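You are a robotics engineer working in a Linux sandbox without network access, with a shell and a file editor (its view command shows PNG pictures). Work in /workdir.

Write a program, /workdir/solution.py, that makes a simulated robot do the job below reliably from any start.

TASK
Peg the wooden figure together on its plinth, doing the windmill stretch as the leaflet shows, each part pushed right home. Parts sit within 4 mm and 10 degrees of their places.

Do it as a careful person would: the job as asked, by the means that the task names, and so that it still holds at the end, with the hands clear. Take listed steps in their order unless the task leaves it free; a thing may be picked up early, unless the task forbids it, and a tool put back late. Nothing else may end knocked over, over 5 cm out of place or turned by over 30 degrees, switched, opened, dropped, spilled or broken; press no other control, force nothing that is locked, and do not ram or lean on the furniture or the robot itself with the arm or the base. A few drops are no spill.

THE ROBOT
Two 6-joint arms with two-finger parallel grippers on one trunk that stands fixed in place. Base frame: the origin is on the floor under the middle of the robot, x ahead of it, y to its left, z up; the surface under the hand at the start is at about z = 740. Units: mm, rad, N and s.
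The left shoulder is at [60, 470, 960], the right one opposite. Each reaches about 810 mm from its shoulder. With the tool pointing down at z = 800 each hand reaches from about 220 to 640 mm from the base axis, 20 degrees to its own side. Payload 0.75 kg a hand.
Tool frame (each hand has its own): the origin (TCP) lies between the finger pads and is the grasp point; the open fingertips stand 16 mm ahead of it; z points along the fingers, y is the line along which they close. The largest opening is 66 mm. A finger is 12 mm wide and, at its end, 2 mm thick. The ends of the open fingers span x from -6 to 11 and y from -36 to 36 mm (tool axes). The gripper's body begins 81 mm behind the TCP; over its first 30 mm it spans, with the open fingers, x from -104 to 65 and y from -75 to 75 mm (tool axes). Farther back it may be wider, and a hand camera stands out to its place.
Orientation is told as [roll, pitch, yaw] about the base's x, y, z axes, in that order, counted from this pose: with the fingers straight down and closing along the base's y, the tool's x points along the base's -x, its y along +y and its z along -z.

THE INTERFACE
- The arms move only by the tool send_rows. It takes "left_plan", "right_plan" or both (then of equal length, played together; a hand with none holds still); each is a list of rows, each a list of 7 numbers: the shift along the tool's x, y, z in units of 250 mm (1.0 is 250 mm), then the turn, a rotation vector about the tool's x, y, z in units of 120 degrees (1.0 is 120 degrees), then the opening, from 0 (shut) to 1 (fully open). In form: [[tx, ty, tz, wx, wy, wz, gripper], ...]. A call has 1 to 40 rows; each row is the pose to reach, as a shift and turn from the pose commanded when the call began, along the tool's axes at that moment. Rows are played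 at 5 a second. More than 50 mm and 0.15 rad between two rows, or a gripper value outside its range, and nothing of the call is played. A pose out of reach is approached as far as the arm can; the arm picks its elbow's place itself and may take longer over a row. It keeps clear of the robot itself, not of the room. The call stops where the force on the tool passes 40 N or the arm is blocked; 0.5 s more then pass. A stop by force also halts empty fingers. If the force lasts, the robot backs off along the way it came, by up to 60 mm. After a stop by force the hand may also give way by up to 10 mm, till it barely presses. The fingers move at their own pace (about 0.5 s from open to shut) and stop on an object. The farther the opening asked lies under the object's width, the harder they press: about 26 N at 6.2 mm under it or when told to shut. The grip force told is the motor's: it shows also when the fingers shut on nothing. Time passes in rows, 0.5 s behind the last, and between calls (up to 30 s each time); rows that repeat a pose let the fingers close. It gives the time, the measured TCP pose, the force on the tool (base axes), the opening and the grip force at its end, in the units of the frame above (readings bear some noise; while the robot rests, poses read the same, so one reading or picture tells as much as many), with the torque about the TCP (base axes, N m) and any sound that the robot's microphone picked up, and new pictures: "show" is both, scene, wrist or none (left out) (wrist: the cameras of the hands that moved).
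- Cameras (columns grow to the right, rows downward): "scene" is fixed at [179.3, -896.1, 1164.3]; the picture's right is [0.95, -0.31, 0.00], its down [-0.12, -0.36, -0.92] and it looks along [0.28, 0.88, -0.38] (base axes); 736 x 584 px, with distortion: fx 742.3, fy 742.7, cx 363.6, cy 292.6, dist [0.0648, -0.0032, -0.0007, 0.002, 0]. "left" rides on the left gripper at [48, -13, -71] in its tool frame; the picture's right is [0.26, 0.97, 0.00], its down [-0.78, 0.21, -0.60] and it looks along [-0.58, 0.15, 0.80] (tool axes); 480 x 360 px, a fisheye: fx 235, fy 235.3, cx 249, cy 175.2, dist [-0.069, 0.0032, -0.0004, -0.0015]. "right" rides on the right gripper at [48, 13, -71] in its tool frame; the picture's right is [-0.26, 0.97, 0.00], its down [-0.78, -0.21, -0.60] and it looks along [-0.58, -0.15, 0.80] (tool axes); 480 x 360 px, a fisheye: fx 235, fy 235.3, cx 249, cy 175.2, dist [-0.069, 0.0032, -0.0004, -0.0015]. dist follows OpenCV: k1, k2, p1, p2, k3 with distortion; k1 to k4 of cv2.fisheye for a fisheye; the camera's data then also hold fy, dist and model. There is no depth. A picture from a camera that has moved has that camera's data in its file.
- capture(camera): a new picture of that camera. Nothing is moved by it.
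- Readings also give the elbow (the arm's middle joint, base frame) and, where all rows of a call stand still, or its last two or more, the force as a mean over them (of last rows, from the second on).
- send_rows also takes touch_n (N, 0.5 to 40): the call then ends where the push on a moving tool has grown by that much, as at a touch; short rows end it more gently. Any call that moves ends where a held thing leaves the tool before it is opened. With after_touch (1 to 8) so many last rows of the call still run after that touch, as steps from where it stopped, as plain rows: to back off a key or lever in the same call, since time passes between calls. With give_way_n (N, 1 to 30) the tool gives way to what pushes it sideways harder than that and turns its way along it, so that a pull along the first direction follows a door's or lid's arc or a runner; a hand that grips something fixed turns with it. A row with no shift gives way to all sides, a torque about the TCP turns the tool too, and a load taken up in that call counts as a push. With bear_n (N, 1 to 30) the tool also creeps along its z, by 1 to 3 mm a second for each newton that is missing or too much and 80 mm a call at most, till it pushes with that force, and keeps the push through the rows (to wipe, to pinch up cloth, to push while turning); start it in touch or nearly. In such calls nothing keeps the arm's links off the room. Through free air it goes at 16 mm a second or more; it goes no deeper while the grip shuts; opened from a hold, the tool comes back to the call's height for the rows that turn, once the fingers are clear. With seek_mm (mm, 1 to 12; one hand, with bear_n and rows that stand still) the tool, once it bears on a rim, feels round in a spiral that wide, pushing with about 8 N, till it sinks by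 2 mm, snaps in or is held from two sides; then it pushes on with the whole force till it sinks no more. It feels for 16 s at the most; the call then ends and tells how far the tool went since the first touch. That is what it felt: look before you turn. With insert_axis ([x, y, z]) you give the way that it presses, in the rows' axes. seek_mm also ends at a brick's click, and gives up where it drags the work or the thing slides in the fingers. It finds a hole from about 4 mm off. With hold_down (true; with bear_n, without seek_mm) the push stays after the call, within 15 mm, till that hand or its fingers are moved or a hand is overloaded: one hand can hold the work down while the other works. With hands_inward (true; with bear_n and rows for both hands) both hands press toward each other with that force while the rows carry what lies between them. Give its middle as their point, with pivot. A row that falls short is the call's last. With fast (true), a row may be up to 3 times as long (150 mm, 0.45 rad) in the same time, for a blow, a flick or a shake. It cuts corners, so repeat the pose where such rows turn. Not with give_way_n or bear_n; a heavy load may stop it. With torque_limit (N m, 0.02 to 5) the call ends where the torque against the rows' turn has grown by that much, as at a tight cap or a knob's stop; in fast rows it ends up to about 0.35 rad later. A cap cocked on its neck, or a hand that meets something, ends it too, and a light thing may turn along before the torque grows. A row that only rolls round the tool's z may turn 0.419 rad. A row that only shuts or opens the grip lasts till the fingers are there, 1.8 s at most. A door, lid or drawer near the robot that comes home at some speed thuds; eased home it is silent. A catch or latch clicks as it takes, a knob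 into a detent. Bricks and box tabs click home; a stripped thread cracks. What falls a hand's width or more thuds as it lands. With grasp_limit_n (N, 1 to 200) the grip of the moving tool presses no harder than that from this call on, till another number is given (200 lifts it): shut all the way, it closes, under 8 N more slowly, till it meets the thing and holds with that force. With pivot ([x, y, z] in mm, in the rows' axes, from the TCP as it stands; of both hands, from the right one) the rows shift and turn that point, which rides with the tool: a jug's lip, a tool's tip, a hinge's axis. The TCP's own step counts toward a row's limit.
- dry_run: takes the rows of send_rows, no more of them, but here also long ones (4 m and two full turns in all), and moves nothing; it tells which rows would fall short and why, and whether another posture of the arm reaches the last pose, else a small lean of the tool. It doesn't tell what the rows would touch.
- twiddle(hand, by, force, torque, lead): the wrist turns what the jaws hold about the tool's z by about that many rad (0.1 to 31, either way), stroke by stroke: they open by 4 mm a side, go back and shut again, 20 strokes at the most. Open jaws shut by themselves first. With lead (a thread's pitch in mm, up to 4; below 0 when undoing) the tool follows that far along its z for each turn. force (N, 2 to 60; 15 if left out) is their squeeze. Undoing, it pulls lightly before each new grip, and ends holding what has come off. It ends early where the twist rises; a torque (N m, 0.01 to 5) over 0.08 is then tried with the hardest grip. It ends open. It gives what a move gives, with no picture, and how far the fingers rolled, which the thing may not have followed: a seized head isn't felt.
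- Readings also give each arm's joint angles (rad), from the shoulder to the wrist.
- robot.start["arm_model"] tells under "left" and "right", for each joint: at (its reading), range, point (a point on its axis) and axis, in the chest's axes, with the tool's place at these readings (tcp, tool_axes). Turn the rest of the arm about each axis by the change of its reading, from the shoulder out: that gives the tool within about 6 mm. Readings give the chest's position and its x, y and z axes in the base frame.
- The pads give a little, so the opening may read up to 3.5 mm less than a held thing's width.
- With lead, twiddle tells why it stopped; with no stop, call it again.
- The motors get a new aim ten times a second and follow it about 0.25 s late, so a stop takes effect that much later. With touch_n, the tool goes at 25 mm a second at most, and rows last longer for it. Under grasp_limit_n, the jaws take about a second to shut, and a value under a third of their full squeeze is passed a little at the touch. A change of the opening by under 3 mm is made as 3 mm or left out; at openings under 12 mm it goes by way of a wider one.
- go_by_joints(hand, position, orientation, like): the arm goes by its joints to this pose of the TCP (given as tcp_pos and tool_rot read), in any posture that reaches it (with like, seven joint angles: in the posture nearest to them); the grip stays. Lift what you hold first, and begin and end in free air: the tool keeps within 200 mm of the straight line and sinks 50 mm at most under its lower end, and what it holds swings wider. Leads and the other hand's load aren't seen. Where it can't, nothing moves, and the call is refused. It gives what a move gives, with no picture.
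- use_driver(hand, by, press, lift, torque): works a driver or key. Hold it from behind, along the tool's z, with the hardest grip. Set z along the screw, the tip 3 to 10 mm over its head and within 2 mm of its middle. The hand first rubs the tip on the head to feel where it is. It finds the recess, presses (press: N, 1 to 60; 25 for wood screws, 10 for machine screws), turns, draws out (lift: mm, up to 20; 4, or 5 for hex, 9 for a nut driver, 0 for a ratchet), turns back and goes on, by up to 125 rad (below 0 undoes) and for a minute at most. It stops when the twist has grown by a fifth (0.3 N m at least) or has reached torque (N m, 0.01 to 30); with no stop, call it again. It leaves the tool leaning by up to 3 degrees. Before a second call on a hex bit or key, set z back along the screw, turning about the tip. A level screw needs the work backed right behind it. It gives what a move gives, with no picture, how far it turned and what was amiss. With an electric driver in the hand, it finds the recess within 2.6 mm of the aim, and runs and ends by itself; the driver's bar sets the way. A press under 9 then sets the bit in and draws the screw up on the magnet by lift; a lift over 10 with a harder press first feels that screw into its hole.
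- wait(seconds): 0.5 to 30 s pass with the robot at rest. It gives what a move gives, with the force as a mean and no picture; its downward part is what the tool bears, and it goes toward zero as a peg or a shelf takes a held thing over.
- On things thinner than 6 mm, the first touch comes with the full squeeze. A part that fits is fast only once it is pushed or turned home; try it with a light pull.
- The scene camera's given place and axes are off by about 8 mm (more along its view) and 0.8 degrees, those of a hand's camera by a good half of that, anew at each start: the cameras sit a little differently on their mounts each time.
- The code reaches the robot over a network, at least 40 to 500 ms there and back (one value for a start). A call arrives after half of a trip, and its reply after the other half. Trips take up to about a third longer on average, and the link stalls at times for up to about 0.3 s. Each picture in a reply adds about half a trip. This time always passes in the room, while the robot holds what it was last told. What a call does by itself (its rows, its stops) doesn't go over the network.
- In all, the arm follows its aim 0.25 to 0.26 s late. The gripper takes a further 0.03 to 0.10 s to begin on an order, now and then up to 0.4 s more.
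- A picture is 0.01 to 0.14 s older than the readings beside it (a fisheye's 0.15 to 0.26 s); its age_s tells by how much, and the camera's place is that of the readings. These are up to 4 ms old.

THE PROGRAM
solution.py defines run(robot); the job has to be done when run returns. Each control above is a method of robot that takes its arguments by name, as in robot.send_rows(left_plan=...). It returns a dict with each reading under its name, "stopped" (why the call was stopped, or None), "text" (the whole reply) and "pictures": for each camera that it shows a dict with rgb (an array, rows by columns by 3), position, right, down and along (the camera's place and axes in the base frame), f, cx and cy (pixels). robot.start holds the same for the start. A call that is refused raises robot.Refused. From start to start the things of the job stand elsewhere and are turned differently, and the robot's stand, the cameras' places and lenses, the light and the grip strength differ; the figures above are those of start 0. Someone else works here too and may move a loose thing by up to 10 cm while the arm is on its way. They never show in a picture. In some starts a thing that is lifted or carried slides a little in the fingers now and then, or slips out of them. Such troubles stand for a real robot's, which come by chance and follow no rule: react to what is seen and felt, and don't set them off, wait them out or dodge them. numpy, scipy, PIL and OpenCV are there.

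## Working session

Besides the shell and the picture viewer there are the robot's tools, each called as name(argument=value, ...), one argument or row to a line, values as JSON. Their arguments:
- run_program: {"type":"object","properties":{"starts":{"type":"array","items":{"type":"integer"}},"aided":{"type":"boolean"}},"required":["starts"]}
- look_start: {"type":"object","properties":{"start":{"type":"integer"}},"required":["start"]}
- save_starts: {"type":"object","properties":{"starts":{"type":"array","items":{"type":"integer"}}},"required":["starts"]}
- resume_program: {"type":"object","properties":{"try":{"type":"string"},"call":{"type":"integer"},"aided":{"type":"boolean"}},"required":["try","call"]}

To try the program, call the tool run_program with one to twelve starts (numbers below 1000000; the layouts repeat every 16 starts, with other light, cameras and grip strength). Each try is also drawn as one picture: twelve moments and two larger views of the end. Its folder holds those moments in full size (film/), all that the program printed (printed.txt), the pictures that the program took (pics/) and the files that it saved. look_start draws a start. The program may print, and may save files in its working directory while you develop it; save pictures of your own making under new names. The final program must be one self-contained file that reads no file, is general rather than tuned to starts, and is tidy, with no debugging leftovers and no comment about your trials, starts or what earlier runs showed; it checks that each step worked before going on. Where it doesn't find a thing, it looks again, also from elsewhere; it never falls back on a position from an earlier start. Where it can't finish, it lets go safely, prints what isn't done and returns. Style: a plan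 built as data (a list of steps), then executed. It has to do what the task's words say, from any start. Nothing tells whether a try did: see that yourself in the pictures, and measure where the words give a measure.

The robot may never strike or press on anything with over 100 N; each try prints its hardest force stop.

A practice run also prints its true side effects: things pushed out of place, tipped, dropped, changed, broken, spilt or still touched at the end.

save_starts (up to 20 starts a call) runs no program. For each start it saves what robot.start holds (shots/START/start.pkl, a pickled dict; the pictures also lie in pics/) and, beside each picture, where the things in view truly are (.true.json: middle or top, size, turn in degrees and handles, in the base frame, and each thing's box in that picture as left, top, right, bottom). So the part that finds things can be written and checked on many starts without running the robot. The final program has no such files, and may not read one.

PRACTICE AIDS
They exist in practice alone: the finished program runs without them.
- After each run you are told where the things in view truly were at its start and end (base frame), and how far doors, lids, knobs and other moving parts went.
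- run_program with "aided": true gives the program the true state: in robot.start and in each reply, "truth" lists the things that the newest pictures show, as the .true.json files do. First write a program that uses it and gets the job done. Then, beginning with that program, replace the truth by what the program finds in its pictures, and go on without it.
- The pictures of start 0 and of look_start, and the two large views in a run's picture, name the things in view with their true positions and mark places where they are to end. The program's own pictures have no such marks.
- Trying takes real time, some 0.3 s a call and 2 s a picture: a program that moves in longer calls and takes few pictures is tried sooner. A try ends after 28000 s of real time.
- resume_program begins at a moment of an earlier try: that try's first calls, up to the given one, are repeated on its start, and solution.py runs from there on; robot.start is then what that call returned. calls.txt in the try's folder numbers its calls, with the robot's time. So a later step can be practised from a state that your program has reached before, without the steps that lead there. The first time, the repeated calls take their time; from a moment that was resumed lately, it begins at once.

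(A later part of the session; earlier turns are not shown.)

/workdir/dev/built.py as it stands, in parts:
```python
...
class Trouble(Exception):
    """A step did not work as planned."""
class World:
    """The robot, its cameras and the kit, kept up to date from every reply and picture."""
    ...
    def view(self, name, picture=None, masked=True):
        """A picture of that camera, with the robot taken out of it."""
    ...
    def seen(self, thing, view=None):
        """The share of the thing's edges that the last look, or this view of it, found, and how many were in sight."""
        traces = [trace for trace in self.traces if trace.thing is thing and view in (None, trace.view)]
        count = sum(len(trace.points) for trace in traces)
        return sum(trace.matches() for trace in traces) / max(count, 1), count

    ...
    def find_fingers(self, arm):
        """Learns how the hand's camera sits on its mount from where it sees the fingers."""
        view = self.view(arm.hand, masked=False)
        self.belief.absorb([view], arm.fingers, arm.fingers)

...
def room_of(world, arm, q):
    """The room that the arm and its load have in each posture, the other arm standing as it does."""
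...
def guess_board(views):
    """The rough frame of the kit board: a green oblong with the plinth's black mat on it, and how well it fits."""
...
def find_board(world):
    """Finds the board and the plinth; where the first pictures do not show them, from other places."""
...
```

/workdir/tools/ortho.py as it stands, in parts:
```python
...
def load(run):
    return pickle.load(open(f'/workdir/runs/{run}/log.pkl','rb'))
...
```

```bash
cd /workdir && sed -n 1520,1860p solution.py
```

```text
# ---------------------------------------------------------------- finding the board

BOARD_TOP = 749


def guess_board(views):
    """The rough frame of the kit board: a green oblong with the plinth's black mat on it, and how well it fits."""
    cell, height = 6, 18
    x, y = np.meshgrid(np.arange(-50, 1050, cell), np.arange(-800, 800, cell), indexing='ij')
    maps = []
    for colour, z in ((GREEN, 0), (BLACK, height)):
        points = np.dstack([x, y, np.full(x.shape, BOARD_TOP + z)])
        cells = [(view, view.cells(view.project(points))) for view in views]
        votes = sum((2 * view.chance(*at)[colour] - 1) * view.clear[at] for view, at in cells)
        maps.append((votes / np.maximum(1, sum(view.clear[at] for view, at in cells)) ** 0.5).astype(np.float32))
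    offsets = np.dstack(np.meshgrid(*[np.arange(-68, 69) * cell] * 2, indexing='ij'))
    best = -np.inf, None
    for yaw in np.radians(np.arange(-180, 180, 5)):
        local = offsets @ rot_z(yaw)[:2, :2]
        beyond = (np.abs(local - BOARD_MIDDLE) - BOARD_HALF).max(-1)
        mat, plinth = (np.abs(local) < (85, 65)).all(-1), (np.abs(local) < (100, 80)).all(-1)
        green = np.where(beyond < 0, 1 - 2.0 * plinth, -0.5 * (beyond < 45))
        fit = sum(cv2.filter2D(votes, -1, kernel, borderType=cv2.BORDER_CONSTANT)
                  for votes, kernel in zip(maps, (green, 2.0 * mat))) / (np.abs(green).sum() + 2 * mat.sum())
        at = np.unravel_index(np.argmax(fit), fit.shape)
        if fit[at] > best[0]:
            best = fit[at], frame([x[at], y[at], BOARD_TOP], rot_z(yaw))
    return best


# ---------------------------------------------------------------- finding the parts

STANDING = doubt([2.5, 2.5, 0.3], [0.004, 0.004, 0.08])
# How surely a part must have been seen: from afar, after one closer look, and after two.
SURE = (1.15, 1.0, 0.85)
SPECKS = {kind: SHAPES[kind].specks(64) for kind in HOLDS}
PAINTS = {kind: [colour for colour in TINTS if (colours == colour).mean() > 0.2]
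          for kind, (_, _, colours) in SPECKS.items()}


class Clues:
    """How much each pixel of some views speaks for a part of each colour, in percent, given the known things."""

    def __init__(self, world, views, known):
        self.views, self.maps = views, []
        for view in views:
            chance = view.chance()
            akin = np.tensordot(AKIN, chance, 1)
            gain, free = 2 * akin - 1, view.clear.astype(np.float32)
            for thing in known:
                if thing is world.board or not view.covers(thing):
                    continue
                inside = np.zeros_like(view.clear)
                hull = cv2.convexHull(np.rint(view.project(carry(thing.pose, SKINS[thing.kind]))).astype(np.int32))
                cv2.fillConvexPoly(inside, hull, 1)
                inside = cv2.dilate(inside, np.ones((3, 3))) > 0
                if thing is world.plinth:
                    own = chance[:, inside][[BLACK, BROWN, HAIR]].sum(0)
                    gain[:, inside] = np.where(gain[:, inside] > 0, gain[:, inside] * (1 - own), gain[:, inside])
                else:
                    free[inside] *= np.clip(1 - 1.3 * akin[:, inside][PAINTS[thing.kind] + [WOOD]].max(0), 0, 1)
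            free *= 100
            gain *= free
            self.maps.append((np.rint(gain, out=gain).astype(np.int8), np.rint(free).astype(np.int8)))

    def hint(self, kind, points):
        """How much the views agree that these points lie inside such a part."""
        votes = 0
        for view, (gain, _) in zip(self.views, self.maps):
            votes = votes + gain[PAINTS[kind]].max(0)[view.cells(view.project(points))] / 100
        return votes

    def fit(self, kind, poses):
        """For each pose, up to 1: how well the part's colours fill its outline and end there."""
        points, normals, colours = SPECKS[kind]
        points, normals = carry(poses, points), normals @ np.swapaxes(poses[:, :3, :3], 1, 2)
        total, seen = 0, 0.4
        for view, (gain, free) in zip(self.views, self.maps):
            eye = view.pose[:3, 3]
            pixel = np.linalg.norm(points[:, :1] - eye, axis=-1) / view.focal[0]
            facing = (unit(eye - points) * normals).sum(-1)
            share = np.where(facing > -0.1, 0.4 + facing, 0)
            share /= share.sum(1, keepdims=True)
            rim = np.maximum(0, 0.4 - np.abs(facing))
            inner = view.cells(view.project(points - normals * (0.5 + pixel)[..., None]))
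            outer = view.cells(view.project(points + normals * (2 + 1.5 * pixel)[..., None]))
            spill = (rim * np.maximum(gain[(colours, *outer)], 0)).sum(1) / (rim.sum(1) + 0.1)
            weight = np.minimum(1, 1.2 / pixel[:, 0]) / 100
            total = total + weight * ((share * gain[(colours, *inner)]).sum(1) - 0.8 * spill)
            seen = seen + weight * (share * free[inner]).sum(1)
        return total / seen


def grounded(kind, places):
    """The places, in the board's frame, raised or lowered till the part touches the table, the board or the plinth."""
    points = carry(places, SPECKS[kind][0])
    on_board = (np.abs(points[..., :2] - BOARD_MIDDLE) < BOARD_HALF).all(-1)
    on_plinth = (np.abs(points[..., :2]) < (88, 68)).all(-1)
    ground = np.where(on_plinth, 18, np.where(on_board, 0, -BOARD_THICKNESS))
    return shifted(places, (ground - points[..., 2]).max(1)[:, None] * UP)


def jostled(kind, poses, mm, rad, rng):
    """The poses, shifted and turned at random about the part's middle."""
    middles = carry(poses, SHAPES[kind].centre)
    R = Rotation.from_rotvec(rng.normal(size=middles.shape) * rad).as_matrix() @ poses[:, :3, :3]
    return frame(middles + rng.normal(size=middles.shape) * mm - R @ SHAPES[kind].centre, R)


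def distinct(kind, poses, fits, count, apart):
    """Indices of the best poses, no two of them alike."""
    marks = carry(poses, [(0, 0, 0), (0, 0, 50), (0, 0, 0) if kind in ROUND else (40, 0, 0)]).reshape(len(poses), -1)
    chosen, fits = [], fits.copy()
    while len(chosen) < count and np.isfinite(fits.max()):
        chosen.append(np.argmax(fits))
        fits[np.linalg.norm(marks - marks[chosen[-1]], axis=1) < apart] = -np.inf
    return chosen


def guess_places(world, clues, kind):
    """A few likely poses of such a part, standing or lying anywhere on or beside the board."""
    rng, shape, count = world.rng, SHAPES[kind], 3000
    postures = np.array([np.eye(3)] * 5 + [RESTS[kind][:3, :3], rot_x(np.pi)]
                        + [rot(angle) for rot in (rot_x, rot_y) for angle in (-np.pi / 2, np.pi / 2)])
    heights = np.array([-((shape.points - shape.centre) @ R[2]).min() for R in postures])
    grid = np.dstack(np.meshgrid(np.arange(-230, 310, 6), np.arange(-450, 451, 6), 0))
    spots = grid + heights[:, None, None, None] * UP
    points = carry(world.board.pose, spots.reshape(-1, 3))
    hints = np.where(points[:, 0] > STAND_FRONT + 30, clues.hint(kind, points), 0).reshape(spots.shape[:-1])
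    odds = np.maximum(hints, 0.01).astype(float) ** 3
    odds /= ndimage.gaussian_filter(odds.mean(0), 5) ** 0.6 + 0.01
    picked = np.unravel_index(rng.choice(odds.size, count, p=odds.ravel() / odds.sum()), odds.shape)
    R = rot_z(rng.uniform(0, 2 * np.pi, count)) @ postures[picked[0]]
    places = grounded(kind, frame(spots[picked] - R @ shape.centre, R))
    for keep, size in ((40, 1), (24, 0.7), (14, 0.5), (8, 0.35), (6, 0.25), (4, 0.15), (3, 0)):
        places = places[distinct(kind, places, clues.fit(kind, world.board.pose @ places), keep, 25)]
        if size:
            many = np.repeat(places, 500 // len(places), 0)
            rad = size * np.where(rng.random((len(many), 1)) < 0.5, (0, 0, 0.5), (0.3, 0.3, 0.3))
            places = np.concatenate([places, grounded(kind, jostled(kind, many, 6 * size, rad, rng))])
    return world.board.pose @ places


def trace_alone(views, kind, pose, deviations, known, reach=8):
    """Fits one part to the edges in views whose cameras are settled; gives its pose and the share of edges found."""
    belief, views = Belief(), [copy.copy(view) for view in views]
    for view in views:
        view.camera = Thing(belief, 'camera', view.pose, doubt(0.3, 0.001))
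    part = Thing(belief, kind, pose, deviations)
    traces = belief.absorb(views, [part], [*known, part], reach)
    return part.pose, sum(trace.matches() for trace in traces) / (sum(len(trace.points) for trace in traces) + 15)


def refit(world, views, part, near):
    """Seeks a part close to these poses, and, if held, swung or hanging; gives its pose and its share of edges."""
    known = [thing for thing in world.things if thing is not part]
    clues, poses = Clues(world, views, known), np.array(near)
    for size in (1, 0.6, 0.4, 0.25, 0.15):
        many = np.repeat(poses, 600 // len(poses), 0)
        poses = np.concatenate([poses, jostled(part.kind, many, 6 * size, 0.2 * size, world.rng)])
        poses = poses[distinct(part.kind, poses, clues.fit(part.kind, poses), 5, 6)]
    guesses = [*near, *poses]
    if isinstance(part.carrier, Arm):
        pivot, angles = carry(part.carrier.pose, TIP), np.arange(-2, 2, 0.05)
        rise = unit(pivot - part.middle)
        swung = part.carrier.pose @ frame(TIP, rot_y(angles)) @ frame(-TIP) @ part.place
        hanging = frame(pivot, rot_z(angles) @ turn(unit(np.cross(rise, UP)) * slant(rise))) @ frame(-pivot) @ part.pose
        for poses, count in ((swung, 6), (hanging, 3)):
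            guesses.extend(poses[distinct(part.kind, poses, clues.fit(part.kind, poses), count, 8)])
    fits = [trace_alone(views, part.kind, guess, doubt(2.5, 0.06), known, 16) for guess in guesses]
    return max(fits, key=lambda found: found[1])


def find_part(world, views, kind, known):
    """The best pose for one more such part, how surely it was seen, and how far that pose may be off."""
    clues, found = Clues(world, views, known), []
    for guess in guess_places(world, clues, kind):
        pose, edges = trace_alone(views, kind, guess, doubt(3, 0.1), known)
        deviations, place = doubt(3, 0.08), inverse(world.board.pose) @ pose
        if place[2, 2] > 0.97 and abs(place[2, 3]) < 6:
            upright = frame(place[:3, 3] * (1, 1, 0), rot_z(np.arctan2(place[1, 0], place[0, 0])))
            standing_pose, standing_edges = trace_alone(views, kind, world.board.pose @ upright, STANDING, known)
            if standing_edges > 0.9 * edges:
                pose, edges, deviations = standing_pose, standing_edges, STANDING
        found.append((edges + clues.fit(kind, pose[None])[0], pose, deviations))
    return max(found, key=lambda each: each[0])


# ---------------------------------------------------------------- looking about


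def park(world, arm):
    """Takes the arm aside, to where it hides least of the board from the scene camera."""
    if arm.parked is None:
        spots = np.array([(x, arm.side * y, z) for x, y in ((290, 470), (280, 560), (240, 630), (280, 380))
                          for z in (1040, 1130)])
        postures = arm.joints_for(frame(spots, DOWN))
        centres, radii = arm.balls(postures, FULL_OPENING)
        eye = world.cameras['scene'].pose[:3, 3]
        targets = [(x, y, z) for x in (-100, 25, 150) for y in (-250, -100, 0, 100, 250)
                   for z in (20, 20 + 200 * (y == 0))]
        rays, centres = unit(carry(world.board.pose, targets) - eye), centres[:, radii > 0] - eye
        hidden = (np.linalg.norm(np.cross(centres[:, :, None], rays), axis=-1) < radii[radii > 0, None]).any(1).sum(1)
        arm.parked = postures[np.argmin(hidden + 0.3 * np.arange(len(spots)) + 99 * (joint_margin(postures) < 0))]
    if way_length(arm.q, arm.parked) > 40:
        travel(world, arm, arm.parked)


def vantage(world, arm, target, earlier, far):
    """A posture from which the hand's camera sees the target from about this far, and from a new side."""
    choices = np.meshgrid(np.radians(AROUND), np.radians([15, 28, 40, 50]), np.array([0.85, 1, 1.2]) * far)
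    heading, tilt, reach = np.reshape(choices, (3, -1))
    ways = (rot_z(heading) @ rot_y(-tilt)) @ -UP
    R = rot_z(heading) @ rot_y(0.3 - tilt) @ DOWN
    eyes = target - ways * reach[:, None]
    postures = arm.joints_for(frame(eyes - R @ arm.camera.place[:3, 3], R))
    novelty = np.full(len(ways), 0.7)
    for eye in earlier:
        novelty = np.minimum(novelty, np.linalg.norm(ways - unit(target - eye), axis=1))
    costs = (way_length(arm.q, postures) / 4000 + np.abs(reach / far - 1) / 2 + np.abs(tilt - 0.6) / 3
             + np.abs(postures[:, [3, 5]]).sum(1) / 12 - novelty)
    usable = np.flatnonzero(joint_margin(postures) > 0.05)
    for i in usable[np.argsort(costs[usable])]:
        if room_of(world, arm, postures[i:i + 1])[0] >= ROOMY:
            return postures[i]
    return None


def look_over(world, arm, targets, far=360, earlier=()):
    """Views of each of these places from the hand's camera; the belief is corrected by what they show."""
    views = []
    arm.opening_asked = FULL_OPENING
    for target in targets:
        posture = vantage(world, arm, target, [view.pose[:3, 3] for view in [*earlier, *views]], far)
        if posture is not None:
            travel(world, arm, posture)
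            views += world.look(arm.hand, enough=0.8)
    return views


def look_at(world, target, far, earlier):
    """A view of the place from the nearer hand, and from another side than the earlier views."""
    arm = min(world.arms.values(), key=lambda each: np.linalg.norm(each.shoulder - target))
    park(world, world.other(arm))
    return look_over(world, arm, [target], far, earlier)


def locate(world, kind, views, sweeps):
    """Adds one more part of this kind to the world; looks closer at what may be one, and then at the sweeps."""
    sweeps, visited = list(sweeps), []
    while True:
        sure, pose, deviations = find_part(world, views, kind, standing(world))
        middle = carry(pose, SHAPES[kind].centre)
        visits = sum(np.linalg.norm(middle - place) < 50 for place in visited)
        if sure > SURE[min(visits, 2)]:
            return world.add(kind, world.board, pose, deviations)
        if sure > 0.6 and visits < 2 and len(visited) < 6:
            visited.append(middle)
            target, far = middle, 240
        elif sweeps:
            target, far = carry(world.board.pose, sweeps.pop(0)), 320
        else:
            return None
        views[:] = views[-13:] + look_at(world, target, far, views)


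SWEEPS = [(x, y, 20) for x in (-110, 130) for y in (-230, 0, 230)] + [(0, -380, 10), (0, 380, 10)]
# The parts of the kit, the large ones first, so that none is taken for a smaller one.
STOCK = ['trunk', 'hip block', 'pegged arm', 'wristband arm', 'thigh', 'thigh', 'shin', 'shin', 'head', 'shoe', 'shoe']


def missing(world):
    kinds = list(STOCK)
    for thing in world.things[2:]:
        kinds.remove(thing.kind)
    return kinds


def take_stock(world, views, near=None):
    """Finds the parts whose places are not known, looking near this point of the board first."""
    sweeps = SWEEPS if near is None else sorted(SWEEPS, key=lambda sweep: np.linalg.norm(sweep - near))
    for kind in missing(world):
        sure, pose, deviations = find_part(world, views, kind, standing(world))
        if sure > SURE[0]:
            world.add(kind, world.board, pose, deviations)
    for kind in missing(world):
        locate(world, kind, views, sweeps)


def find_board(world):
    """Finds the board and the plinth; where the first pictures do not show them, from other places."""
    pictures = world.robot.start['pictures']
    for y in (250, 450, 120, None):
        views = [world.view(name, pictures.get(name)) for name in world.cameras]
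        fit, pose = guess_board(views)
        world.board = world.add('board', None, pose, doubt([18, 18, 3], [1e-4, 1e-4, 0.05]))
        world.plinth = world.add('plinth', world.board, pose, doubt([2, 2, 0.1], [1e-4, 1e-4, 0.02]))
        world.absorb(views[-1:])
        if fit > 0.15 and world.seen(world.plinth)[0] > 0.33:
            return
        world.belief.retract()
        if y is None and fit > 0.3:
            return
        world.things, world.board, world.plinth = [], None, None
        if y is None:
            raise Trouble('the kit board is not to be seen')
        for arm in world.arms.values():
            world.glide(arm, frame([290, arm.side * y, 1080], DOWN), 30)
        pictures = {}


def follow_plinth(world):
    """Finds the plinth anew if the last look missed it; tells whether it, or the whole board, has been moved."""
    def missed():
        share, count = world.seen(world.plinth)
        return share < 0.35 and count > 40

    views = world.look('scene') if missed() else None
    return missed() and any(world.reconsider(views, thing.slots, doubt([40, 40, 0], [0, 0, 0.15]))
                            for thing in (world.plinth, world.board))


def survey(world):
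    """Looks the board over with every camera and finds the parts."""
    if world.board is None:
        for arm in world.arms.values():
            world.find_fingers(arm)
        find_board(world)
    views = []
    for arm in world.arms.values():
        park(world, world.other(arm))
        targets = [(x, arm.side * y, 20) for x, y in ((-30, 0), (-40, 190), (50, 190))]
        views += look_over(world, arm, carry(world.board.pose, targets))
    park(world, arm)
    views += world.look('scene')
    for name, camera in world.cameras.items():
        world.greens[name] = np.median([view.green for view in views if view.camera is camera], 0)
    take_stock(world, views)


# ---------------------------------------------------------------- taking and setting down
```

save_starts(
  starts=[163],
)

```text
shots/163: start.pkl, pics/000_scene.true.json, pics/000_right.true.json, pics/000_left.true.json
```

```bash
cd /workdir && cat tools/boardtest.py; cat tools/mont.py; python3 tools/mont.py view/m.png 3 0.8 0 runs/047_start163/pics/000_scene.png runs/047_start163/pics/000_left.png runs/047_start163/pics/000_right.png runs/047_start163/pics/006_scene.png runs/047_start163/pics/005_left.png runs/047_start163/pics/011_right.png; sed -n 245,480p solution.py
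```

```text
"""boardtest.py STARTS: first registration on saved starts."""
import sys,glob,pickle,time,json; sys.path[:0]=['/workdir/dev']
from harness import *
args=[a for a in sys.argv[1:] if a!='ov']
for n in args or sorted(os.listdir('/workdir/shots'),key=int):
    start=pickle.load(open(f'/workdir/shots/{n}/start.pkl','rb'))
    true={t['name']:t for t in json.load(open(f'/workdir/shots/{n}/pics/000_scene.true.json'))['things']}
    class R:
        def capture(s,camera): return {'pictures':{camera:start['pictures'][camera]}}
        def send_rows(s,**k): raise Trouble('moves')
    r=R(); r.start=start; w=World(r); t0=time.time(); out=[]
    wrap_=View.__init__
    def init(v,p,*a): wrap_(v,p,*a); v.picture=p
    View.__init__=init
    old=Belief.absorb; last=[]
    def ab(s,views,*a,**k): tr=old(s,views,*a,**k); last[:]=[views,tr]; return tr
    Belief.absorb=ab
    for a in w.arms.values():
        w.find_fingers(a); out.append('%s %.2f %s'%(a.hand[0],sum(t.matches() for t in last[1])/sum(len(t.points) for t in last[1]),''))
        if 'ov' in sys.argv: cv2.imwrite(f'/tmp/b_{n}_{a.hand}.png',overlay(last[0][0],last[1],2)[...,::-1])
    try: v=find_board(w)
    except Trouble as e: print(n,e); continue
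    finally: Belief.absorb=old; View.__init__=wrap_
    if 'ov' in sys.argv: cv2.imwrite(f'/tmp/b_{n}_scene.png',overlay(last[0][0],w.traces,1)[...,::-1])
    c=np.array([(410,-125),(510,-125),(410,-175),(510,-125),(460,-125),(460,25),(510,-75),(460,-75),(460,-175),(460,-75),(460,-75),(410,-175),(460,-75),(410,-175),(410,-125),(460,-125)][int(n)%16])
    print(n,*out,'board %.2f plinth %.2f'%(w.seen(w.board)[0],w.seen(w.plinth)[0]),w.plinth.pose[:2,3]-c[:2],'%.0fs'%(time.time()-t0),flush=True)
import sys,glob
from PIL import Image, ImageDraw
def mont(files,out,cols=3,scale=1.0,rot=False):
    ims=[Image.open(f).convert('RGB') for f in files]
    if rot: ims=[i.rotate(180) for i in ims]
    w=int(max(i.width for i in ims)*scale);h=int(max(i.height for i in ims)*scale)
    rows=(len(ims)+cols-1)//cols
    M=Image.new('RGB',(w*cols,h*rows))
    for k,(i,f) in enumerate(zip(ims,files)):
        j=i.resize((int(i.width*scale),int(i.height*scale)),Image.LANCZOS)
        ImageDraw.Draw(j).text((3,3),f.split('/')[-1],fill=(255,255,0))
        M.paste(j,((k%cols)*w,(k//cols)*h))
    M.save(out)
if __name__=='__main__':
    out,cols,scale,rot=sys.argv[1:5]
    mont(sys.argv[5:],out,int(cols),float(scale),rot=='1')
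# ---------------------------------------------------------------- pictures

# Log brightness, red against blue and greenness of each material, counted from the kit board's green.
TINT_AXES = np.array([[1 / 3, 1 / 3, 1 / 3], [1, 0, -1], [-0.5, 1, -0.5]], np.float32)
TINTS = {
    GREEN: ((-0.05, 0.00, 0.000), (0.30, 0.06, 0.030)),
    WHITE: ((0.45, 0.08, -0.110), (0.25, 0.06, 0.028)),
    WOOD: ((0.05, 0.60, -0.030), (0.35, 0.17, 0.035)),
    BLACK: ((-0.90, 0.03, -0.110), (0.38, 0.07, 0.028)),
    BLUE: ((-0.05, -0.72, -0.080), (0.35, 0.19, 0.035)),
    NAVY: ((-0.60, -0.44, -0.200), (0.38, 0.15, 0.035)),
    BROWN: ((-0.50, 0.52, -0.110), (0.35, 0.15, 0.040)),
    HAIR: ((-0.68, 0.30, -0.150), (0.33, 0.09, 0.030)),
}
# What each material may pass for in shadow or in bright light.
AKIN = np.eye(len(TINTS), dtype=np.float32)
AKIN[WOOD, [BROWN, HAIR]] = 0.9, 0.4
AKIN[BROWN, [WOOD, HAIR]] = 0.8, 0.8
AKIN[HAIR, [BROWN, BLACK]] = 0.7, 0.4
AKIN[BLACK, HAIR] = 0.5
AKIN[NAVY, [BLUE, BLACK]] = 0.8, 0.2
AKIN[BLUE, NAVY] = 0.8


def sample(image, pixels):
    pixels = pixels.astype(np.float32)
    return cv2.remap(image, pixels[..., 0], pixels[..., 1], cv2.INTER_LINEAR, borderMode=cv2.BORDER_REPLICATE)


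def peak(tints, guess, windows):
    """The middle of the crowd of tints about the guess, sought in ever narrower windows; the guess if there is none."""
    for window in windows:
        near = (np.abs(tints - guess) < window).all(1)
        if near.sum() > 400:
            guess = np.median(tints[near], 0)
    return np.array(guess)


def told_pose(picture):
    u, _, vt = np.linalg.svd(np.column_stack([picture[k] for k in ('right', 'down', 'along')]))
    return frame(picture['position'], u @ vt)


class View:
    """A picture with its lens and the camera's frame (x right, y down, z along)."""

    STEP = [0.2, 0.4, 0.4, 0, -0.4, -0.4, -0.2]

    def __init__(self, picture, camera, green=None):
        self.camera, self.pose = camera, camera.pose
        self.smooth = cv2.GaussianBlur(np.asarray(picture['rgb'], np.float32), (0, 0), 0.7)
        self.fisheye = picture.get('model') == 'fisheye'
        self.focal = np.array([picture['f'], picture.get('fy', picture['f'])], float)
        self.middle = np.array([picture['cx'], picture['cy']], float)
        self.dist = np.r_[picture.get('dist', []), np.zeros(5)]
        height, width = self.smooth.shape[:2]
        self.clear = np.zeros((height, width), np.uint8)
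        self.clear[3:-3, 3:-3] = 1
        if self.fisheye:
            y, x = np.ogrid[:height, :width]
            self.clear[np.hypot(x - self.middle[0], y - self.middle[1]) > 0.96 * self.focal[0]] = 0
        self._classify(green)

    def _classify(self, green):
        tint = np.log(self.smooth + 10) @ TINT_AXES.T
        self.green = green
        if green is None:
            pool = tint[::2, ::2][self.clear[::2, ::2] > 0]
            grey = peak(pool, (5.1, 0.12, 0.024), [(0.8, 0.25, 0.045), (0.8, 0.15, 0.03), (0.8, 0.1, 0.03)])
            self.green = peak(pool, (4.65, grey[1] - 0.05, grey[2] + 0.104), [(0.8, 0.15, 0.04), (0.8, 0.1, 0.04)])
        tint -= self.green.astype(np.float32)
        odds = np.empty((len(TINTS), *tint.shape[:2]), np.float32)
        for colour, (mean, deviation) in TINTS.items():
            far = np.square((tint - np.float32(mean)) / np.float32(deviation)).sum(-1)
            odds[colour] = (1 + far / 6) ** -4.5 * (3e-4 / np.prod(deviation)) ** 0.5
        odds *= 255 / (odds.sum(0) + 3e-4)
        self._chance = np.rint(odds, out=odds).astype(np.uint8)

    def chance(self, rows=slice(None), columns=slice(None)):
        """How likely these pixels are to show each of the materials."""
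        return self._chance[:, rows, columns] / np.float32(255)

    def lens(self, p):
        x, y, z = p[..., 0], p[..., 1], p[..., 2]
        k = self.dist
        if self.fisheye:
            r = np.maximum(np.hypot(x, y), 1e-9)
            t = np.minimum(np.arctan2(r, z), 1.6)
            s = t * t
            scale = t * (1 + s * (k[0] + s * (k[1] + s * (k[2] + s * k[3])))) / r
            u, v = x * scale, y * scale
        else:
            z = np.maximum(z, 1e-3)
            x, y = np.clip(x / z, -1.5, 1.5), np.clip(y / z, -1.5, 1.5)
            s = x * x + y * y
            scale = 1 + s * (k[0] + s * (k[1] + s * k[4]))
            u = x * scale + 2 * k[2] * x * y + k[3] * (s + 2 * x * x)
            v = y * scale + k[2] * (s + 2 * y * y) + 2 * k[3] * x * y
        return np.stack([u, v], -1) * self.focal + self.middle

    def project(self, points):
        return self.lens((points - self.pose[:3, 3]) @ self.pose[:3, :3])

    def rays(self, pixels):
        K = np.array([[self.focal[0], 0, self.middle[0]], [0, self.focal[1], self.middle[1]], [0, 0, 1]])
        pixels = np.asarray(pixels, float).reshape(-1, 1, 2)
        if self.fisheye:
            flat = cv2.fisheye.undistortPoints(pixels, K, self.dist[:4])
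        else:
            flat = cv2.undistortPoints(pixels, K, self.dist[:5])
        return unit(np.c_[flat[:, 0], np.ones(len(flat))]) @ self.pose[:3, :3].T

    def cells(self, pixels):
        """Row and column of the pixels; those outside the picture fall on its masked border."""
        height, width = self.clear.shape
        return (np.clip(np.rint(pixels[..., 1]), 0, height - 1).astype(int),
                np.clip(np.rint(pixels[..., 0]), 0, width - 1).astype(int))

    def shows(self, pixels):
        return self.clear[self.cells(pixels)] > 0

    def covers(self, thing):
        """Whether the thing may lie within the picture's cone."""
        way = thing.middle - self.pose[:3, 3]
        far = np.linalg.norm(way)
        if far < thing.shape.radius:
            return True
        return np.arccos(way @ self.pose[:3, 2] / far) - np.arcsin(thing.shape.radius / far) < 1.0

    def mask(self, points, margin):
        """Takes the hull of these points' images out of the picture."""
        hull = cv2.convexHull(np.rint(self.project(points)).astype(np.int32))
        cv2.fillConvexPoly(self.clear, hull, 0)
        cv2.polylines(self.clear, [hull], True, 0, 2 * margin + 1)

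    def mask_balls(self, balls):
        for centre, radius in zip((balls[:, :3] - self.pose[:3, 3]) @ self.pose[:3, :3], balls[:, 3]):
            far = np.linalg.norm(centre)
            if centre[2] > 0.3 * far > 0.3 * radius:
                size = 1.15 * self.focal[0] * np.arcsin(radius / far) + 2
                cv2.circle(self.clear, tuple(np.rint(self.lens(centre)).astype(int).tolist()), int(size), 0, -1)

    def slope(self, points, normals):
        """How far the points' images move along their normals for each millimetre that they move."""
        moved = self.project(points[:, None] + np.r_[np.zeros((1, 3)), np.eye(3) * 0.01])
        return np.einsum('nij,nj->ni', moved[:, 1:] - moved[:, :1], normals) * 100

    def find_edges(self, pixels, normals, behind, beyond, reach):
        """Looks along each normal for the change from one colour to the other; gives offsets and their worth."""
        steps = np.arange(-reach - 4, reach + 5)
        line = pixels[:, None] + normals[:, None] * steps[:, None]
        rows, columns = self.cells(line)
        clear = self.clear[rows, columns].astype(np.float32)
        change, plain, each = 0, self.chance(rows, columns), np.arange(len(pixels))
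        for chance in (plain, np.tensordot(AKIN, plain, 1)):
            own = chance[behind, each]
            own = np.where((beyond >= 0)[:, None], (own - chance[beyond, each]) * 0.65, own)
            change = np.maximum(change, ndimage.correlate1d(own, self.STEP, axis=1))
        ground = plain[GREEN] * ((beyond < 0) & (behind != GREEN))[:, None]
        change = np.maximum(change, ndimage.correlate1d(-ground, self.STEP, axis=1))
        change *= ndimage.minimum_filter1d(clear, 7, axis=1)
        best = 4 + np.argmax((change * np.exp(-0.7 * (steps / (reach + 1)) ** 2))[:, 4:-4], 1)
        worth = change[each, best]
        offset = steps[best].astype(float)
        fine = np.arange(-3, 3.1, 0.5)
        for _ in range(3):
            strip = sample(self.smooth, pixels[:, None] + normals[:, None] * (offset[:, None] + fine)[..., None])
            step = strip[:, 10] - strip[:, 2]
            rise = np.maximum(np.einsum('nkc,nc->nk', strip[:, 2:] - strip[:, :-2], step), 0) ** 2
            rise *= np.exp(-0.5 * (fine[1:-1] / 1.8) ** 2)
            offset += np.clip(1.3 * (rise @ fine[1:-1]) / (rise.sum(1) + 1e-6), -1, 1)
        worth = np.clip((worth - 0.15) * 2, 0, 1) * np.clip((np.linalg.norm(step, axis=1) - 5) / 20, 0, 1)
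        return offset, worth * (np.abs(offset - steps[best]) < 2.2)


def unhidden(view, points, blockers):
    """Which of the points the view has in plain sight."""
    eye = view.pose[:3, 3]
    seen = np.flatnonzero(view.shows(view.project(points)))
    for blocker in blockers:
        ray, middle = points[seen] - eye, blocker.middle - eye
        along = np.clip(ray @ middle / np.square(ray).sum(1), 0, 1)
        near = np.flatnonzero(np.square(ray * along[:, None] - middle).sum(1) < blocker.shape.radius ** 2)
        if len(near):
            seen = np.delete(seen, near[blocker.hides(points[seen[near]], eye)])
    return seen


class Trace:
    """Where a picture shows the edges of a thing, searched as far from their place as the covariance allows."""

    FLAWS = np.diag(np.square([0.15, 0.15, 0.15, 0.002, 0.002, 0.002]))

    def __init__(self, view, thing, blockers, covariance, reach):
        self.view, self.thing = view, thing
        eye, pose = view.pose[:3, 3], thing.pose
        index, across, behind, beyond = thing.shape.outline(carry(inverse(pose), eye))
        points, across = carry(pose, thing.shape.points[index]), across @ pose[:3, :3].T
        pixels = view.project(points)
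        keep = unhidden(view, points, blockers)
        beside = points[keep] + 1.5 * across[keep]
        past = beside + unit(beside - eye) * 2 * thing.shape.radius
        keep = keep[(behind[keep] != thing.shape.lofts[0].colours[0]) | (beyond[keep] >= 0) | ~thing.hides(past, eye)]
        keep = keep[np.unique(np.floor(pixels[keep] / 3) @ (1, 4096) + 0.1 * behind[keep], return_index=True)[1]]
        points, across, pixels = points[keep], across[keep], pixels[keep]
        along = view.project(points + 0.1 * np.cross(across, unit(eye - points))) - pixels
        normals = unit(along[:, ::-1] * (1, -1))
        self.normals = normals * np.sign(((view.project(points + 0.1 * across) - pixels) * normals).sum(1))[:, None]
        slope = view.slope(points, self.normals)
        self.leeway = np.hypot(1.2, 0.4 * np.linalg.norm(slope, axis=1))
        self.slopes = np.c_[slope, np.cross(points - pose[:3, 3], slope)]
        self.points, self.found, self.worth, self.reach = thing.shape.points[index[keep]], pixels, np.zeros(0), 0
        if len(keep):
            scatter = np.sqrt(np.abs(((self.slopes @ covariance) * self.slopes).sum(1)))
            self.reach = int(np.clip(2.5 * np.percentile(scatter, 80), 3, reach))
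            offset, self.worth = view.find_edges(pixels, self.normals, behind[keep], beyond[keep], self.reach)
            self.found = pixels + self.normals * offset[:, None]

    def misses(self):
        return ((self.view.project(carry(self.thing.pose, self.points)) - self.found) * self.normals).sum(1)

    def matches(self):
        """How many of the edge points were found where they should be."""
        return int(((np.abs(self.misses()) < self.leeway) & (self.worth > 0.2)).sum())

    def evidence(self, sharpness):
        """Weight matrix and gradient of the misses against a nudge of the thing, allowing for blur and model flaws."""
        miss, tolerance = self.misses(), np.maximum(0.7 * self.leeway, sharpness * self.reach)
        weight = self.worth / (1 + (miss / tolerance) ** 2) ** 2 / (1 + self.reach ** 2 / 4)
        weighted = self.slopes * weight[:, None]
        swell, softness = weighted.sum(0), weight.sum() + 0.4 ** -2
        information = weighted.T @ self.slopes - np.outer(swell, swell) / softness
        gradient = weighted.T @ miss - swell * (weight @ miss) / softness
        damping = np.linalg.inv(np.eye(6) + information @ self.FLAWS)
        return damping @ information, damping @ gradient
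```

View /workdir/view/m.png

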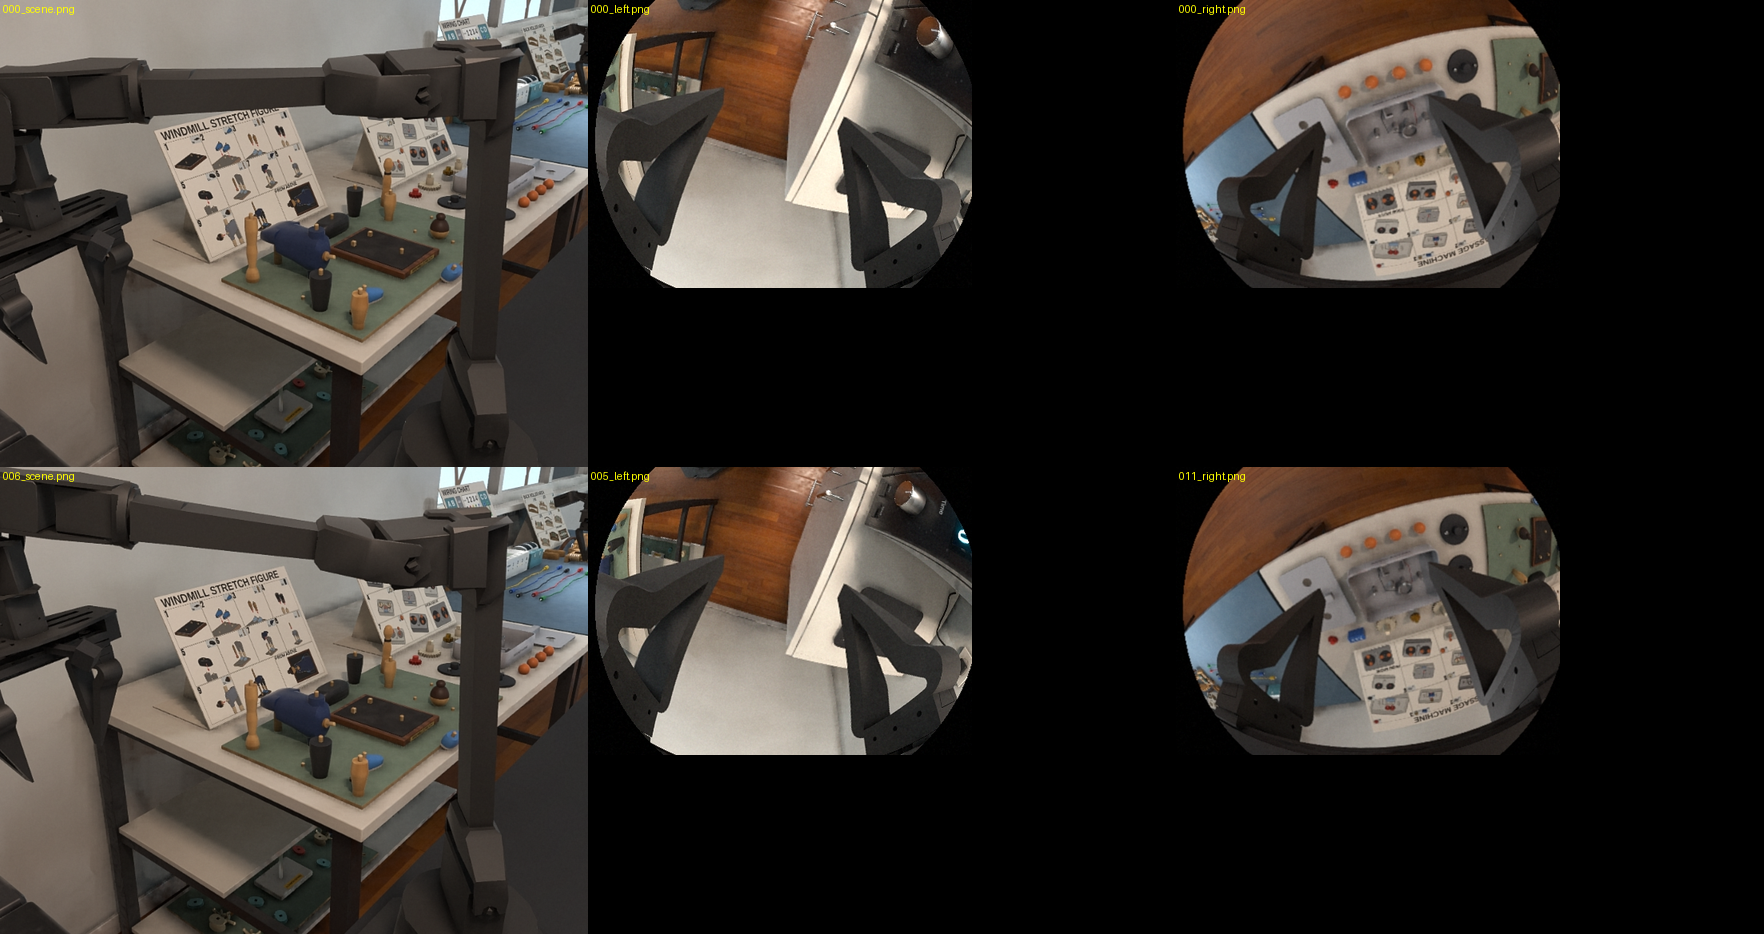

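```bash
cd /workdir && python3 tools/boardtest.py 163 ov; ls shots | wc -l
```

```text
163 l 0.67  r 0.61  board 0.67 plinth 0.38 [ 24.9 -17.5] 2s
97
```

```bash
cd /workdir && cat > tools/starttest.py <<'EOF'
"""starttest.py STARTS: first registration and the first routes on saved starts."""
import sys,pickle,time,json; sys.path[:0]=['/workdir/dev']
from harness import *
ORIG=[(410,-125),(510,-125),(410,-175),(510,-125),(460,-125),(460,25),(510,-75),(460,-75),(460,-175),(460,-75),(460,-75),(410,-175),(460,-75),(410,-175),(410,-125),(460,-125)]
def setup(n):
    start=pickle.load(open(f'/workdir/shots/{n}/start.pkl','rb'))
    class R:
        def capture(s,camera): return {'pictures':{camera:start['pictures'][camera]}}
        def send_rows(s,**k): raise Trouble('moves')
    r=R(); r.start=start; w=World(r)
    for a in w.arms.values(): w.find_fingers(a)
    return w,start
if __name__=='__main__':
  for n in sys.argv[1:] or sorted(os.listdir('/workdir/shots'),key=int):
    w,start=setup(n)
    views=[w.view(name,start['pictures'].get(name)) for name in w.cameras]
    fit,pose=guess_board(views)
    try: find_board(w)
    except Trouble as e: print(n,e,fit,pose[:2,3]); continue
    P=w.plinth.pose
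    print(n,'fit %.2f'%fit,'plinth %.2f'%w.seen(w.plinth)[0],np.round(P[:2,3]-ORIG[int(n)%16]),'yaw %.0f'%np.degrees(np.arctan2(P[1,0],P[0,0])),
          [(np.round(a.pose[:3,3]),np.round(room_of(w,a,a.q[None]))) for a in w.arms.values()],flush=True)
EOF
python3 tools/starttest.py 163 3; python3 - <<'EOF'
import pickle
s=pickle.load(open('/workdir/shots/163/start.pkl','rb'))
print(s['text'])
EOF
```

```text
163 fit 0.30 plinth 0.38 [ 25. -18.] yaw 179 [(array([ 337.,  705., 1044.]), array([-182.])), (array([ 315., -730., 1043.]), array([-159.]))]
3 fit 0.46 plinth 0.69 [-8.  5.] yaw -0 [(array([ 261.,  127., 1074.]), array([27.])), (array([ 315., -730., 1040.]), array([27.]))]
time: 0.0
left_tcp_pos: [337.5, 705.2, 1044.2]
left_tool_rot: [-0.021, 0.029, 0.0]
left_wrist_force: [-0.5, 0.3, 0.1]
left_torque: [0.02, -0.03, 0.06]
left_gripper_width: 66.0
left_grip_force: 0.2
left_joint angles: [-0.702, 0.04, 0.0, 1.576, -0.003, 1.562, -0.702]
left_elbow: [114.1, 516.1, 1257.1]
right_tcp_pos: [315.1, -729.9, 1042.8]
right_tool_rot: [0.026, 0.026, -0.002]
right_wrist_force: [0.1, -0.8, 0.5]
right_torque: [0.0, 0.0, -0.01]
right_gripper_width: 66.0
right_grip_force: 0.1
right_joint angles: [-0.794, 0.042, 0.0, 1.58, -0.002, 1.559, -0.794]
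right_elbow: [111.0, -521.1, 1256.9]
chest position: [-0.1, -0.0, 960.0]
chest axes: [[1.0, 0.0004, 0.0], [-0.0004, 1.0, 0.0], [0.0, 0.0, 1.0]]
```

View /tmp/b_163_scene.png

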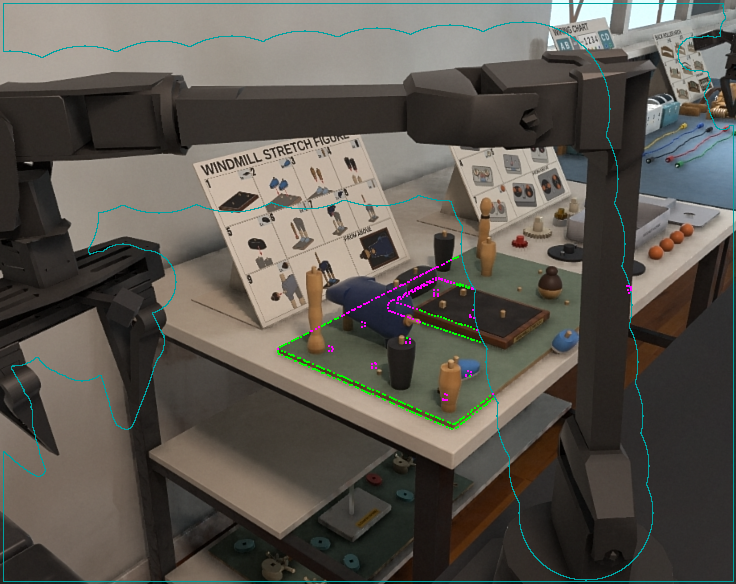

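save_starts(
  starts=[2000,2001,2002,2003,2004,2005,2006,2007,2008,2009,2010,2011,2012,2013,2014,2015,2016,2017,2018,2019],
)

```text
shots/2000: start.pkl, pics/000_scene.true.json, pics/000_right.true.json, pics/000_left.true.json
shots/2001: start.pkl, pics/000_scene.true.json, pics/000_right.true.json, pics/000_left.true.json
shots/2002: start.pkl, pics/000_scene.true.json, pics/000_right.true.json, pics/000_left.true.json
shots/2003: start.pkl, pics/000_scene.true.json, pics/000_right.true.json, pics/000_left.true.json
shots/2004: start.pkl, pics/000_scene.true.json, pics/000_right.true.json, pics/000_left.true.json
shots/2005: start.pkl, pics/000_scene.true.json, pics/000_right.true.json, pics/000_left.true.json
shots/2006: start.pkl, pics/000_scene.true.json, pics/000_right.true.json, pics/000_left.true.json
shots/2007: start.pkl, pics/000_scene.true.json, pics/000_right.true.json, pics/000_left.true.json
shots/2008: start.pkl, pics/000_scene.true.json, pics/000_right.true.json, pics/000_left.true.json
shots/2009: start.pkl, pics/000_scene.true.json, pics/000_right.true.json, pics/000_left.true.json
shots/2010: start.pkl, pics/000_scene.true.json, pics/000_right.true.json, pics/000_left.true.json
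shots/2011: start.pkl, pics/000_scene.true.json, pics/000_right.true.json, pics/000_left.true.json
shots/2012: start.pkl, pics/000_scene.true.json, pics/000_right.true.json, pics/000_left.true.json
shots/2013: start.pkl, pics/000_scene.true.json, pics/000_right.true.json, pics/000_left.true.json
shots/2014: start.pkl, pics/000_scene.true.json, pics/000_right.true.json, pics/000_left.true.json
shots/2015: start.pkl, pics/000_scene.true.json, pics/000_right.true.json, pics/000_left.true.json
shots/2016: start.pkl, pics/000_scene.true.json, pics/000_right.true.json, pics/000_left.true.json
shots/2017: start.pkl, pics/000_scene.true.json, pics/000_right.true.json, pics/000_left.true.json
shots/2018: start.pkl, pics/000_scene.true.json, pics/000_right.true.json, pics/000_left.true.json
shots/2019: start.pkl, pics/000_scene.true.json, pics/000_right.true.json, pics/000_left.true.json
```

save_starts(
  starts=[2020,2021,2022,2023,2024,2025,2026,2027,2028,2029,2030,2031,2032,2033,2034,2035,2036,2037,2038,2039],
)

```text
shots/2020: start.pkl, pics/000_scene.true.json, pics/000_right.true.json, pics/000_left.true.json
shots/2021: start.pkl, pics/000_scene.true.json, pics/000_right.true.json, pics/000_left.true.json
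shots/2022: start.pkl, pics/000_scene.true.json, pics/000_right.true.json, pics/000_left.true.json
shots/2023: start.pkl, pics/000_scene.true.json, pics/000_right.true.json, pics/000_left.true.json
shots/2024: start.pkl, pics/000_scene.true.json, pics/000_right.true.json, pics/000_left.true.json
shots/2025: start.pkl, pics/000_scene.true.json, pics/000_right.true.json, pics/000_left.true.json
shots/2026: start.pkl, pics/000_scene.true.json, pics/000_right.true.json, pics/000_left.true.json
shots/2027: start.pkl, pics/000_scene.true.json, pics/000_right.true.json, pics/000_left.true.json
shots/2028: start.pkl, pics/000_scene.true.json, pics/000_right.true.json, pics/000_left.true.json
shots/2029: start.pkl, pics/000_scene.true.json, pics/000_right.true.json, pics/000_left.true.json
shots/2030: start.pkl, pics/000_scene.true.json, pics/000_right.true.json, pics/000_left.true.json
shots/2031: start.pkl, pics/000_scene.true.json, pics/000_right.true.json, pics/000_left.true.json
shots/2032: start.pkl, pics/000_scene.true.json, pics/000_right.true.json, pics/000_left.true.json
shots/2033: start.pkl, pics/000_scene.true.json, pics/000_right.true.json, pics/000_left.true.json
shots/2034: start.pkl, pics/000_scene.true.json, pics/000_right.true.json, pics/000_left.true.json
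shots/2035: start.pkl, pics/000_scene.true.json, pics/000_right.true.json, pics/000_left.true.json
shots/2036: start.pkl, pics/000_scene.true.json, pics/000_right.true.json, pics/000_left.true.json
shots/2037: start.pkl, pics/000_scene.true.json, pics/000_right.true.json, pics/000_left.true.json
shots/2038: start.pkl, pics/000_scene.true.json, pics/000_right.true.json, pics/000_left.true.json
shots/2039: start.pkl, pics/000_scene.true.json, pics/000_right.true.json, pics/000_left.true.json
```

save_starts(
  starts=[2040,2041,2042,2043,2044,2045,2046,2047,2048,2049,2050,2051,2052,2053,2054,2055,2056,2057,2058,2059],
)

```text
shots/2040: start.pkl, pics/000_scene.true.json, pics/000_right.true.json, pics/000_left.true.json
shots/2041: start.pkl, pics/000_scene.true.json, pics/000_right.true.json, pics/000_left.true.json
shots/2042: start.pkl, pics/000_scene.true.json, pics/000_right.true.json, pics/000_left.true.json
shots/2043: start.pkl, pics/000_scene.true.json, pics/000_right.true.json, pics/000_left.true.json
shots/2044: start.pkl, pics/000_scene.true.json, pics/000_right.true.json, pics/000_left.true.json
shots/2045: start.pkl, pics/000_scene.true.json, pics/000_right.true.json, pics/000_left.true.json
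shots/2046: start.pkl, pics/000_scene.true.json, pics/000_right.true.json, pics/000_left.true.json
shots/2047: start.pkl, pics/000_scene.true.json, pics/000_right.true.json, pics/000_left.true.json
shots/2048: start.pkl, pics/000_scene.true.json, pics/000_right.true.json, pics/000_left.true.json
shots/2049: start.pkl, pics/000_scene.true.json, pics/000_right.true.json, pics/000_left.true.json
shots/2050: start.pkl, pics/000_scene.true.json, pics/000_right.true.json, pics/000_left.true.json
shots/2051: start.pkl, pics/000_scene.true.json, pics/000_right.true.json, pics/000_left.true.json
shots/2052: start.pkl, pics/000_scene.true.json, pics/000_right.true.json, pics/000_left.true.json
shots/2053: start.pkl, pics/000_scene.true.json, pics/000_right.true.json, pics/000_left.true.json
shots/2054: start.pkl, pics/000_scene.true.json, pics/000_right.true.json, pics/000_left.true.json
shots/2055: start.pkl, pics/000_scene.true.json, pics/000_right.true.json, pics/000_left.true.json
shots/2056: start.pkl, pics/000_scene.true.json, pics/000_right.true.json, pics/000_left.true.json
shots/2057: start.pkl, pics/000_scene.true.json, pics/000_right.true.json, pics/000_left.true.json
shots/2058: start.pkl, pics/000_scene.true.json, pics/000_right.true.json, pics/000_left.true.json
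shots/2059: start.pkl, pics/000_scene.true.json, pics/000_right.true.json, pics/000_left.true.json
```

save_starts(
  starts=[2060,2061,2062,2063,2064,2065,2066,2067,2068,2069,2070,2071,2072,2073,2074,2075,2076,2077,2078,2079],
)

```text
shots/2060: start.pkl, pics/000_scene.true.json, pics/000_right.true.json, pics/000_left.true.json
shots/2061: start.pkl, pics/000_scene.true.json, pics/000_right.true.json, pics/000_left.true.json
shots/2062: start.pkl, pics/000_scene.true.json, pics/000_right.true.json, pics/000_left.true.json
shots/2063: start.pkl, pics/000_scene.true.json, pics/000_right.true.json, pics/000_left.true.json
shots/2064: start.pkl, pics/000_scene.true.json, pics/000_right.true.json, pics/000_left.true.json
shots/2065: start.pkl, pics/000_scene.true.json, pics/000_right.true.json, pics/000_left.true.json
shots/2066: start.pkl, pics/000_scene.true.json, pics/000_right.true.json, pics/000_left.true.json
shots/2067: start.pkl, pics/000_scene.true.json, pics/000_right.true.json, pics/000_left.true.json
shots/2068: start.pkl, pics/000_scene.true.json, pics/000_right.true.json, pics/000_left.true.json
shots/2069: start.pkl, pics/000_scene.true.json, pics/000_right.true.json, pics/000_left.true.json
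shots/2070: start.pkl, pics/000_scene.true.json, pics/000_right.true.json, pics/000_left.true.json
shots/2071: start.pkl, pics/000_scene.true.json, pics/000_right.true.json, pics/000_left.true.json
shots/2072: start.pkl, pics/000_scene.true.json, pics/000_right.true.json, pics/000_left.true.json
shots/2073: start.pkl, pics/000_scene.true.json, pics/000_right.true.json, pics/000_left.true.json
shots/2074: start.pkl, pics/000_scene.true.json, pics/000_right.true.json, pics/000_left.true.json
shots/2075: start.pkl, pics/000_scene.true.json, pics/000_right.true.json, pics/000_left.true.json
shots/2076: start.pkl, pics/000_scene.true.json, pics/000_right.true.json, pics/000_left.true.json
shots/2077: start.pkl, pics/000_scene.true.json, pics/000_right.true.json, pics/000_left.true.json
shots/2078: start.pkl, pics/000_scene.true.json, pics/000_right.true.json, pics/000_left.true.json
shots/2079: start.pkl, pics/000_scene.true.json, pics/000_right.true.json, pics/000_left.true.json
```

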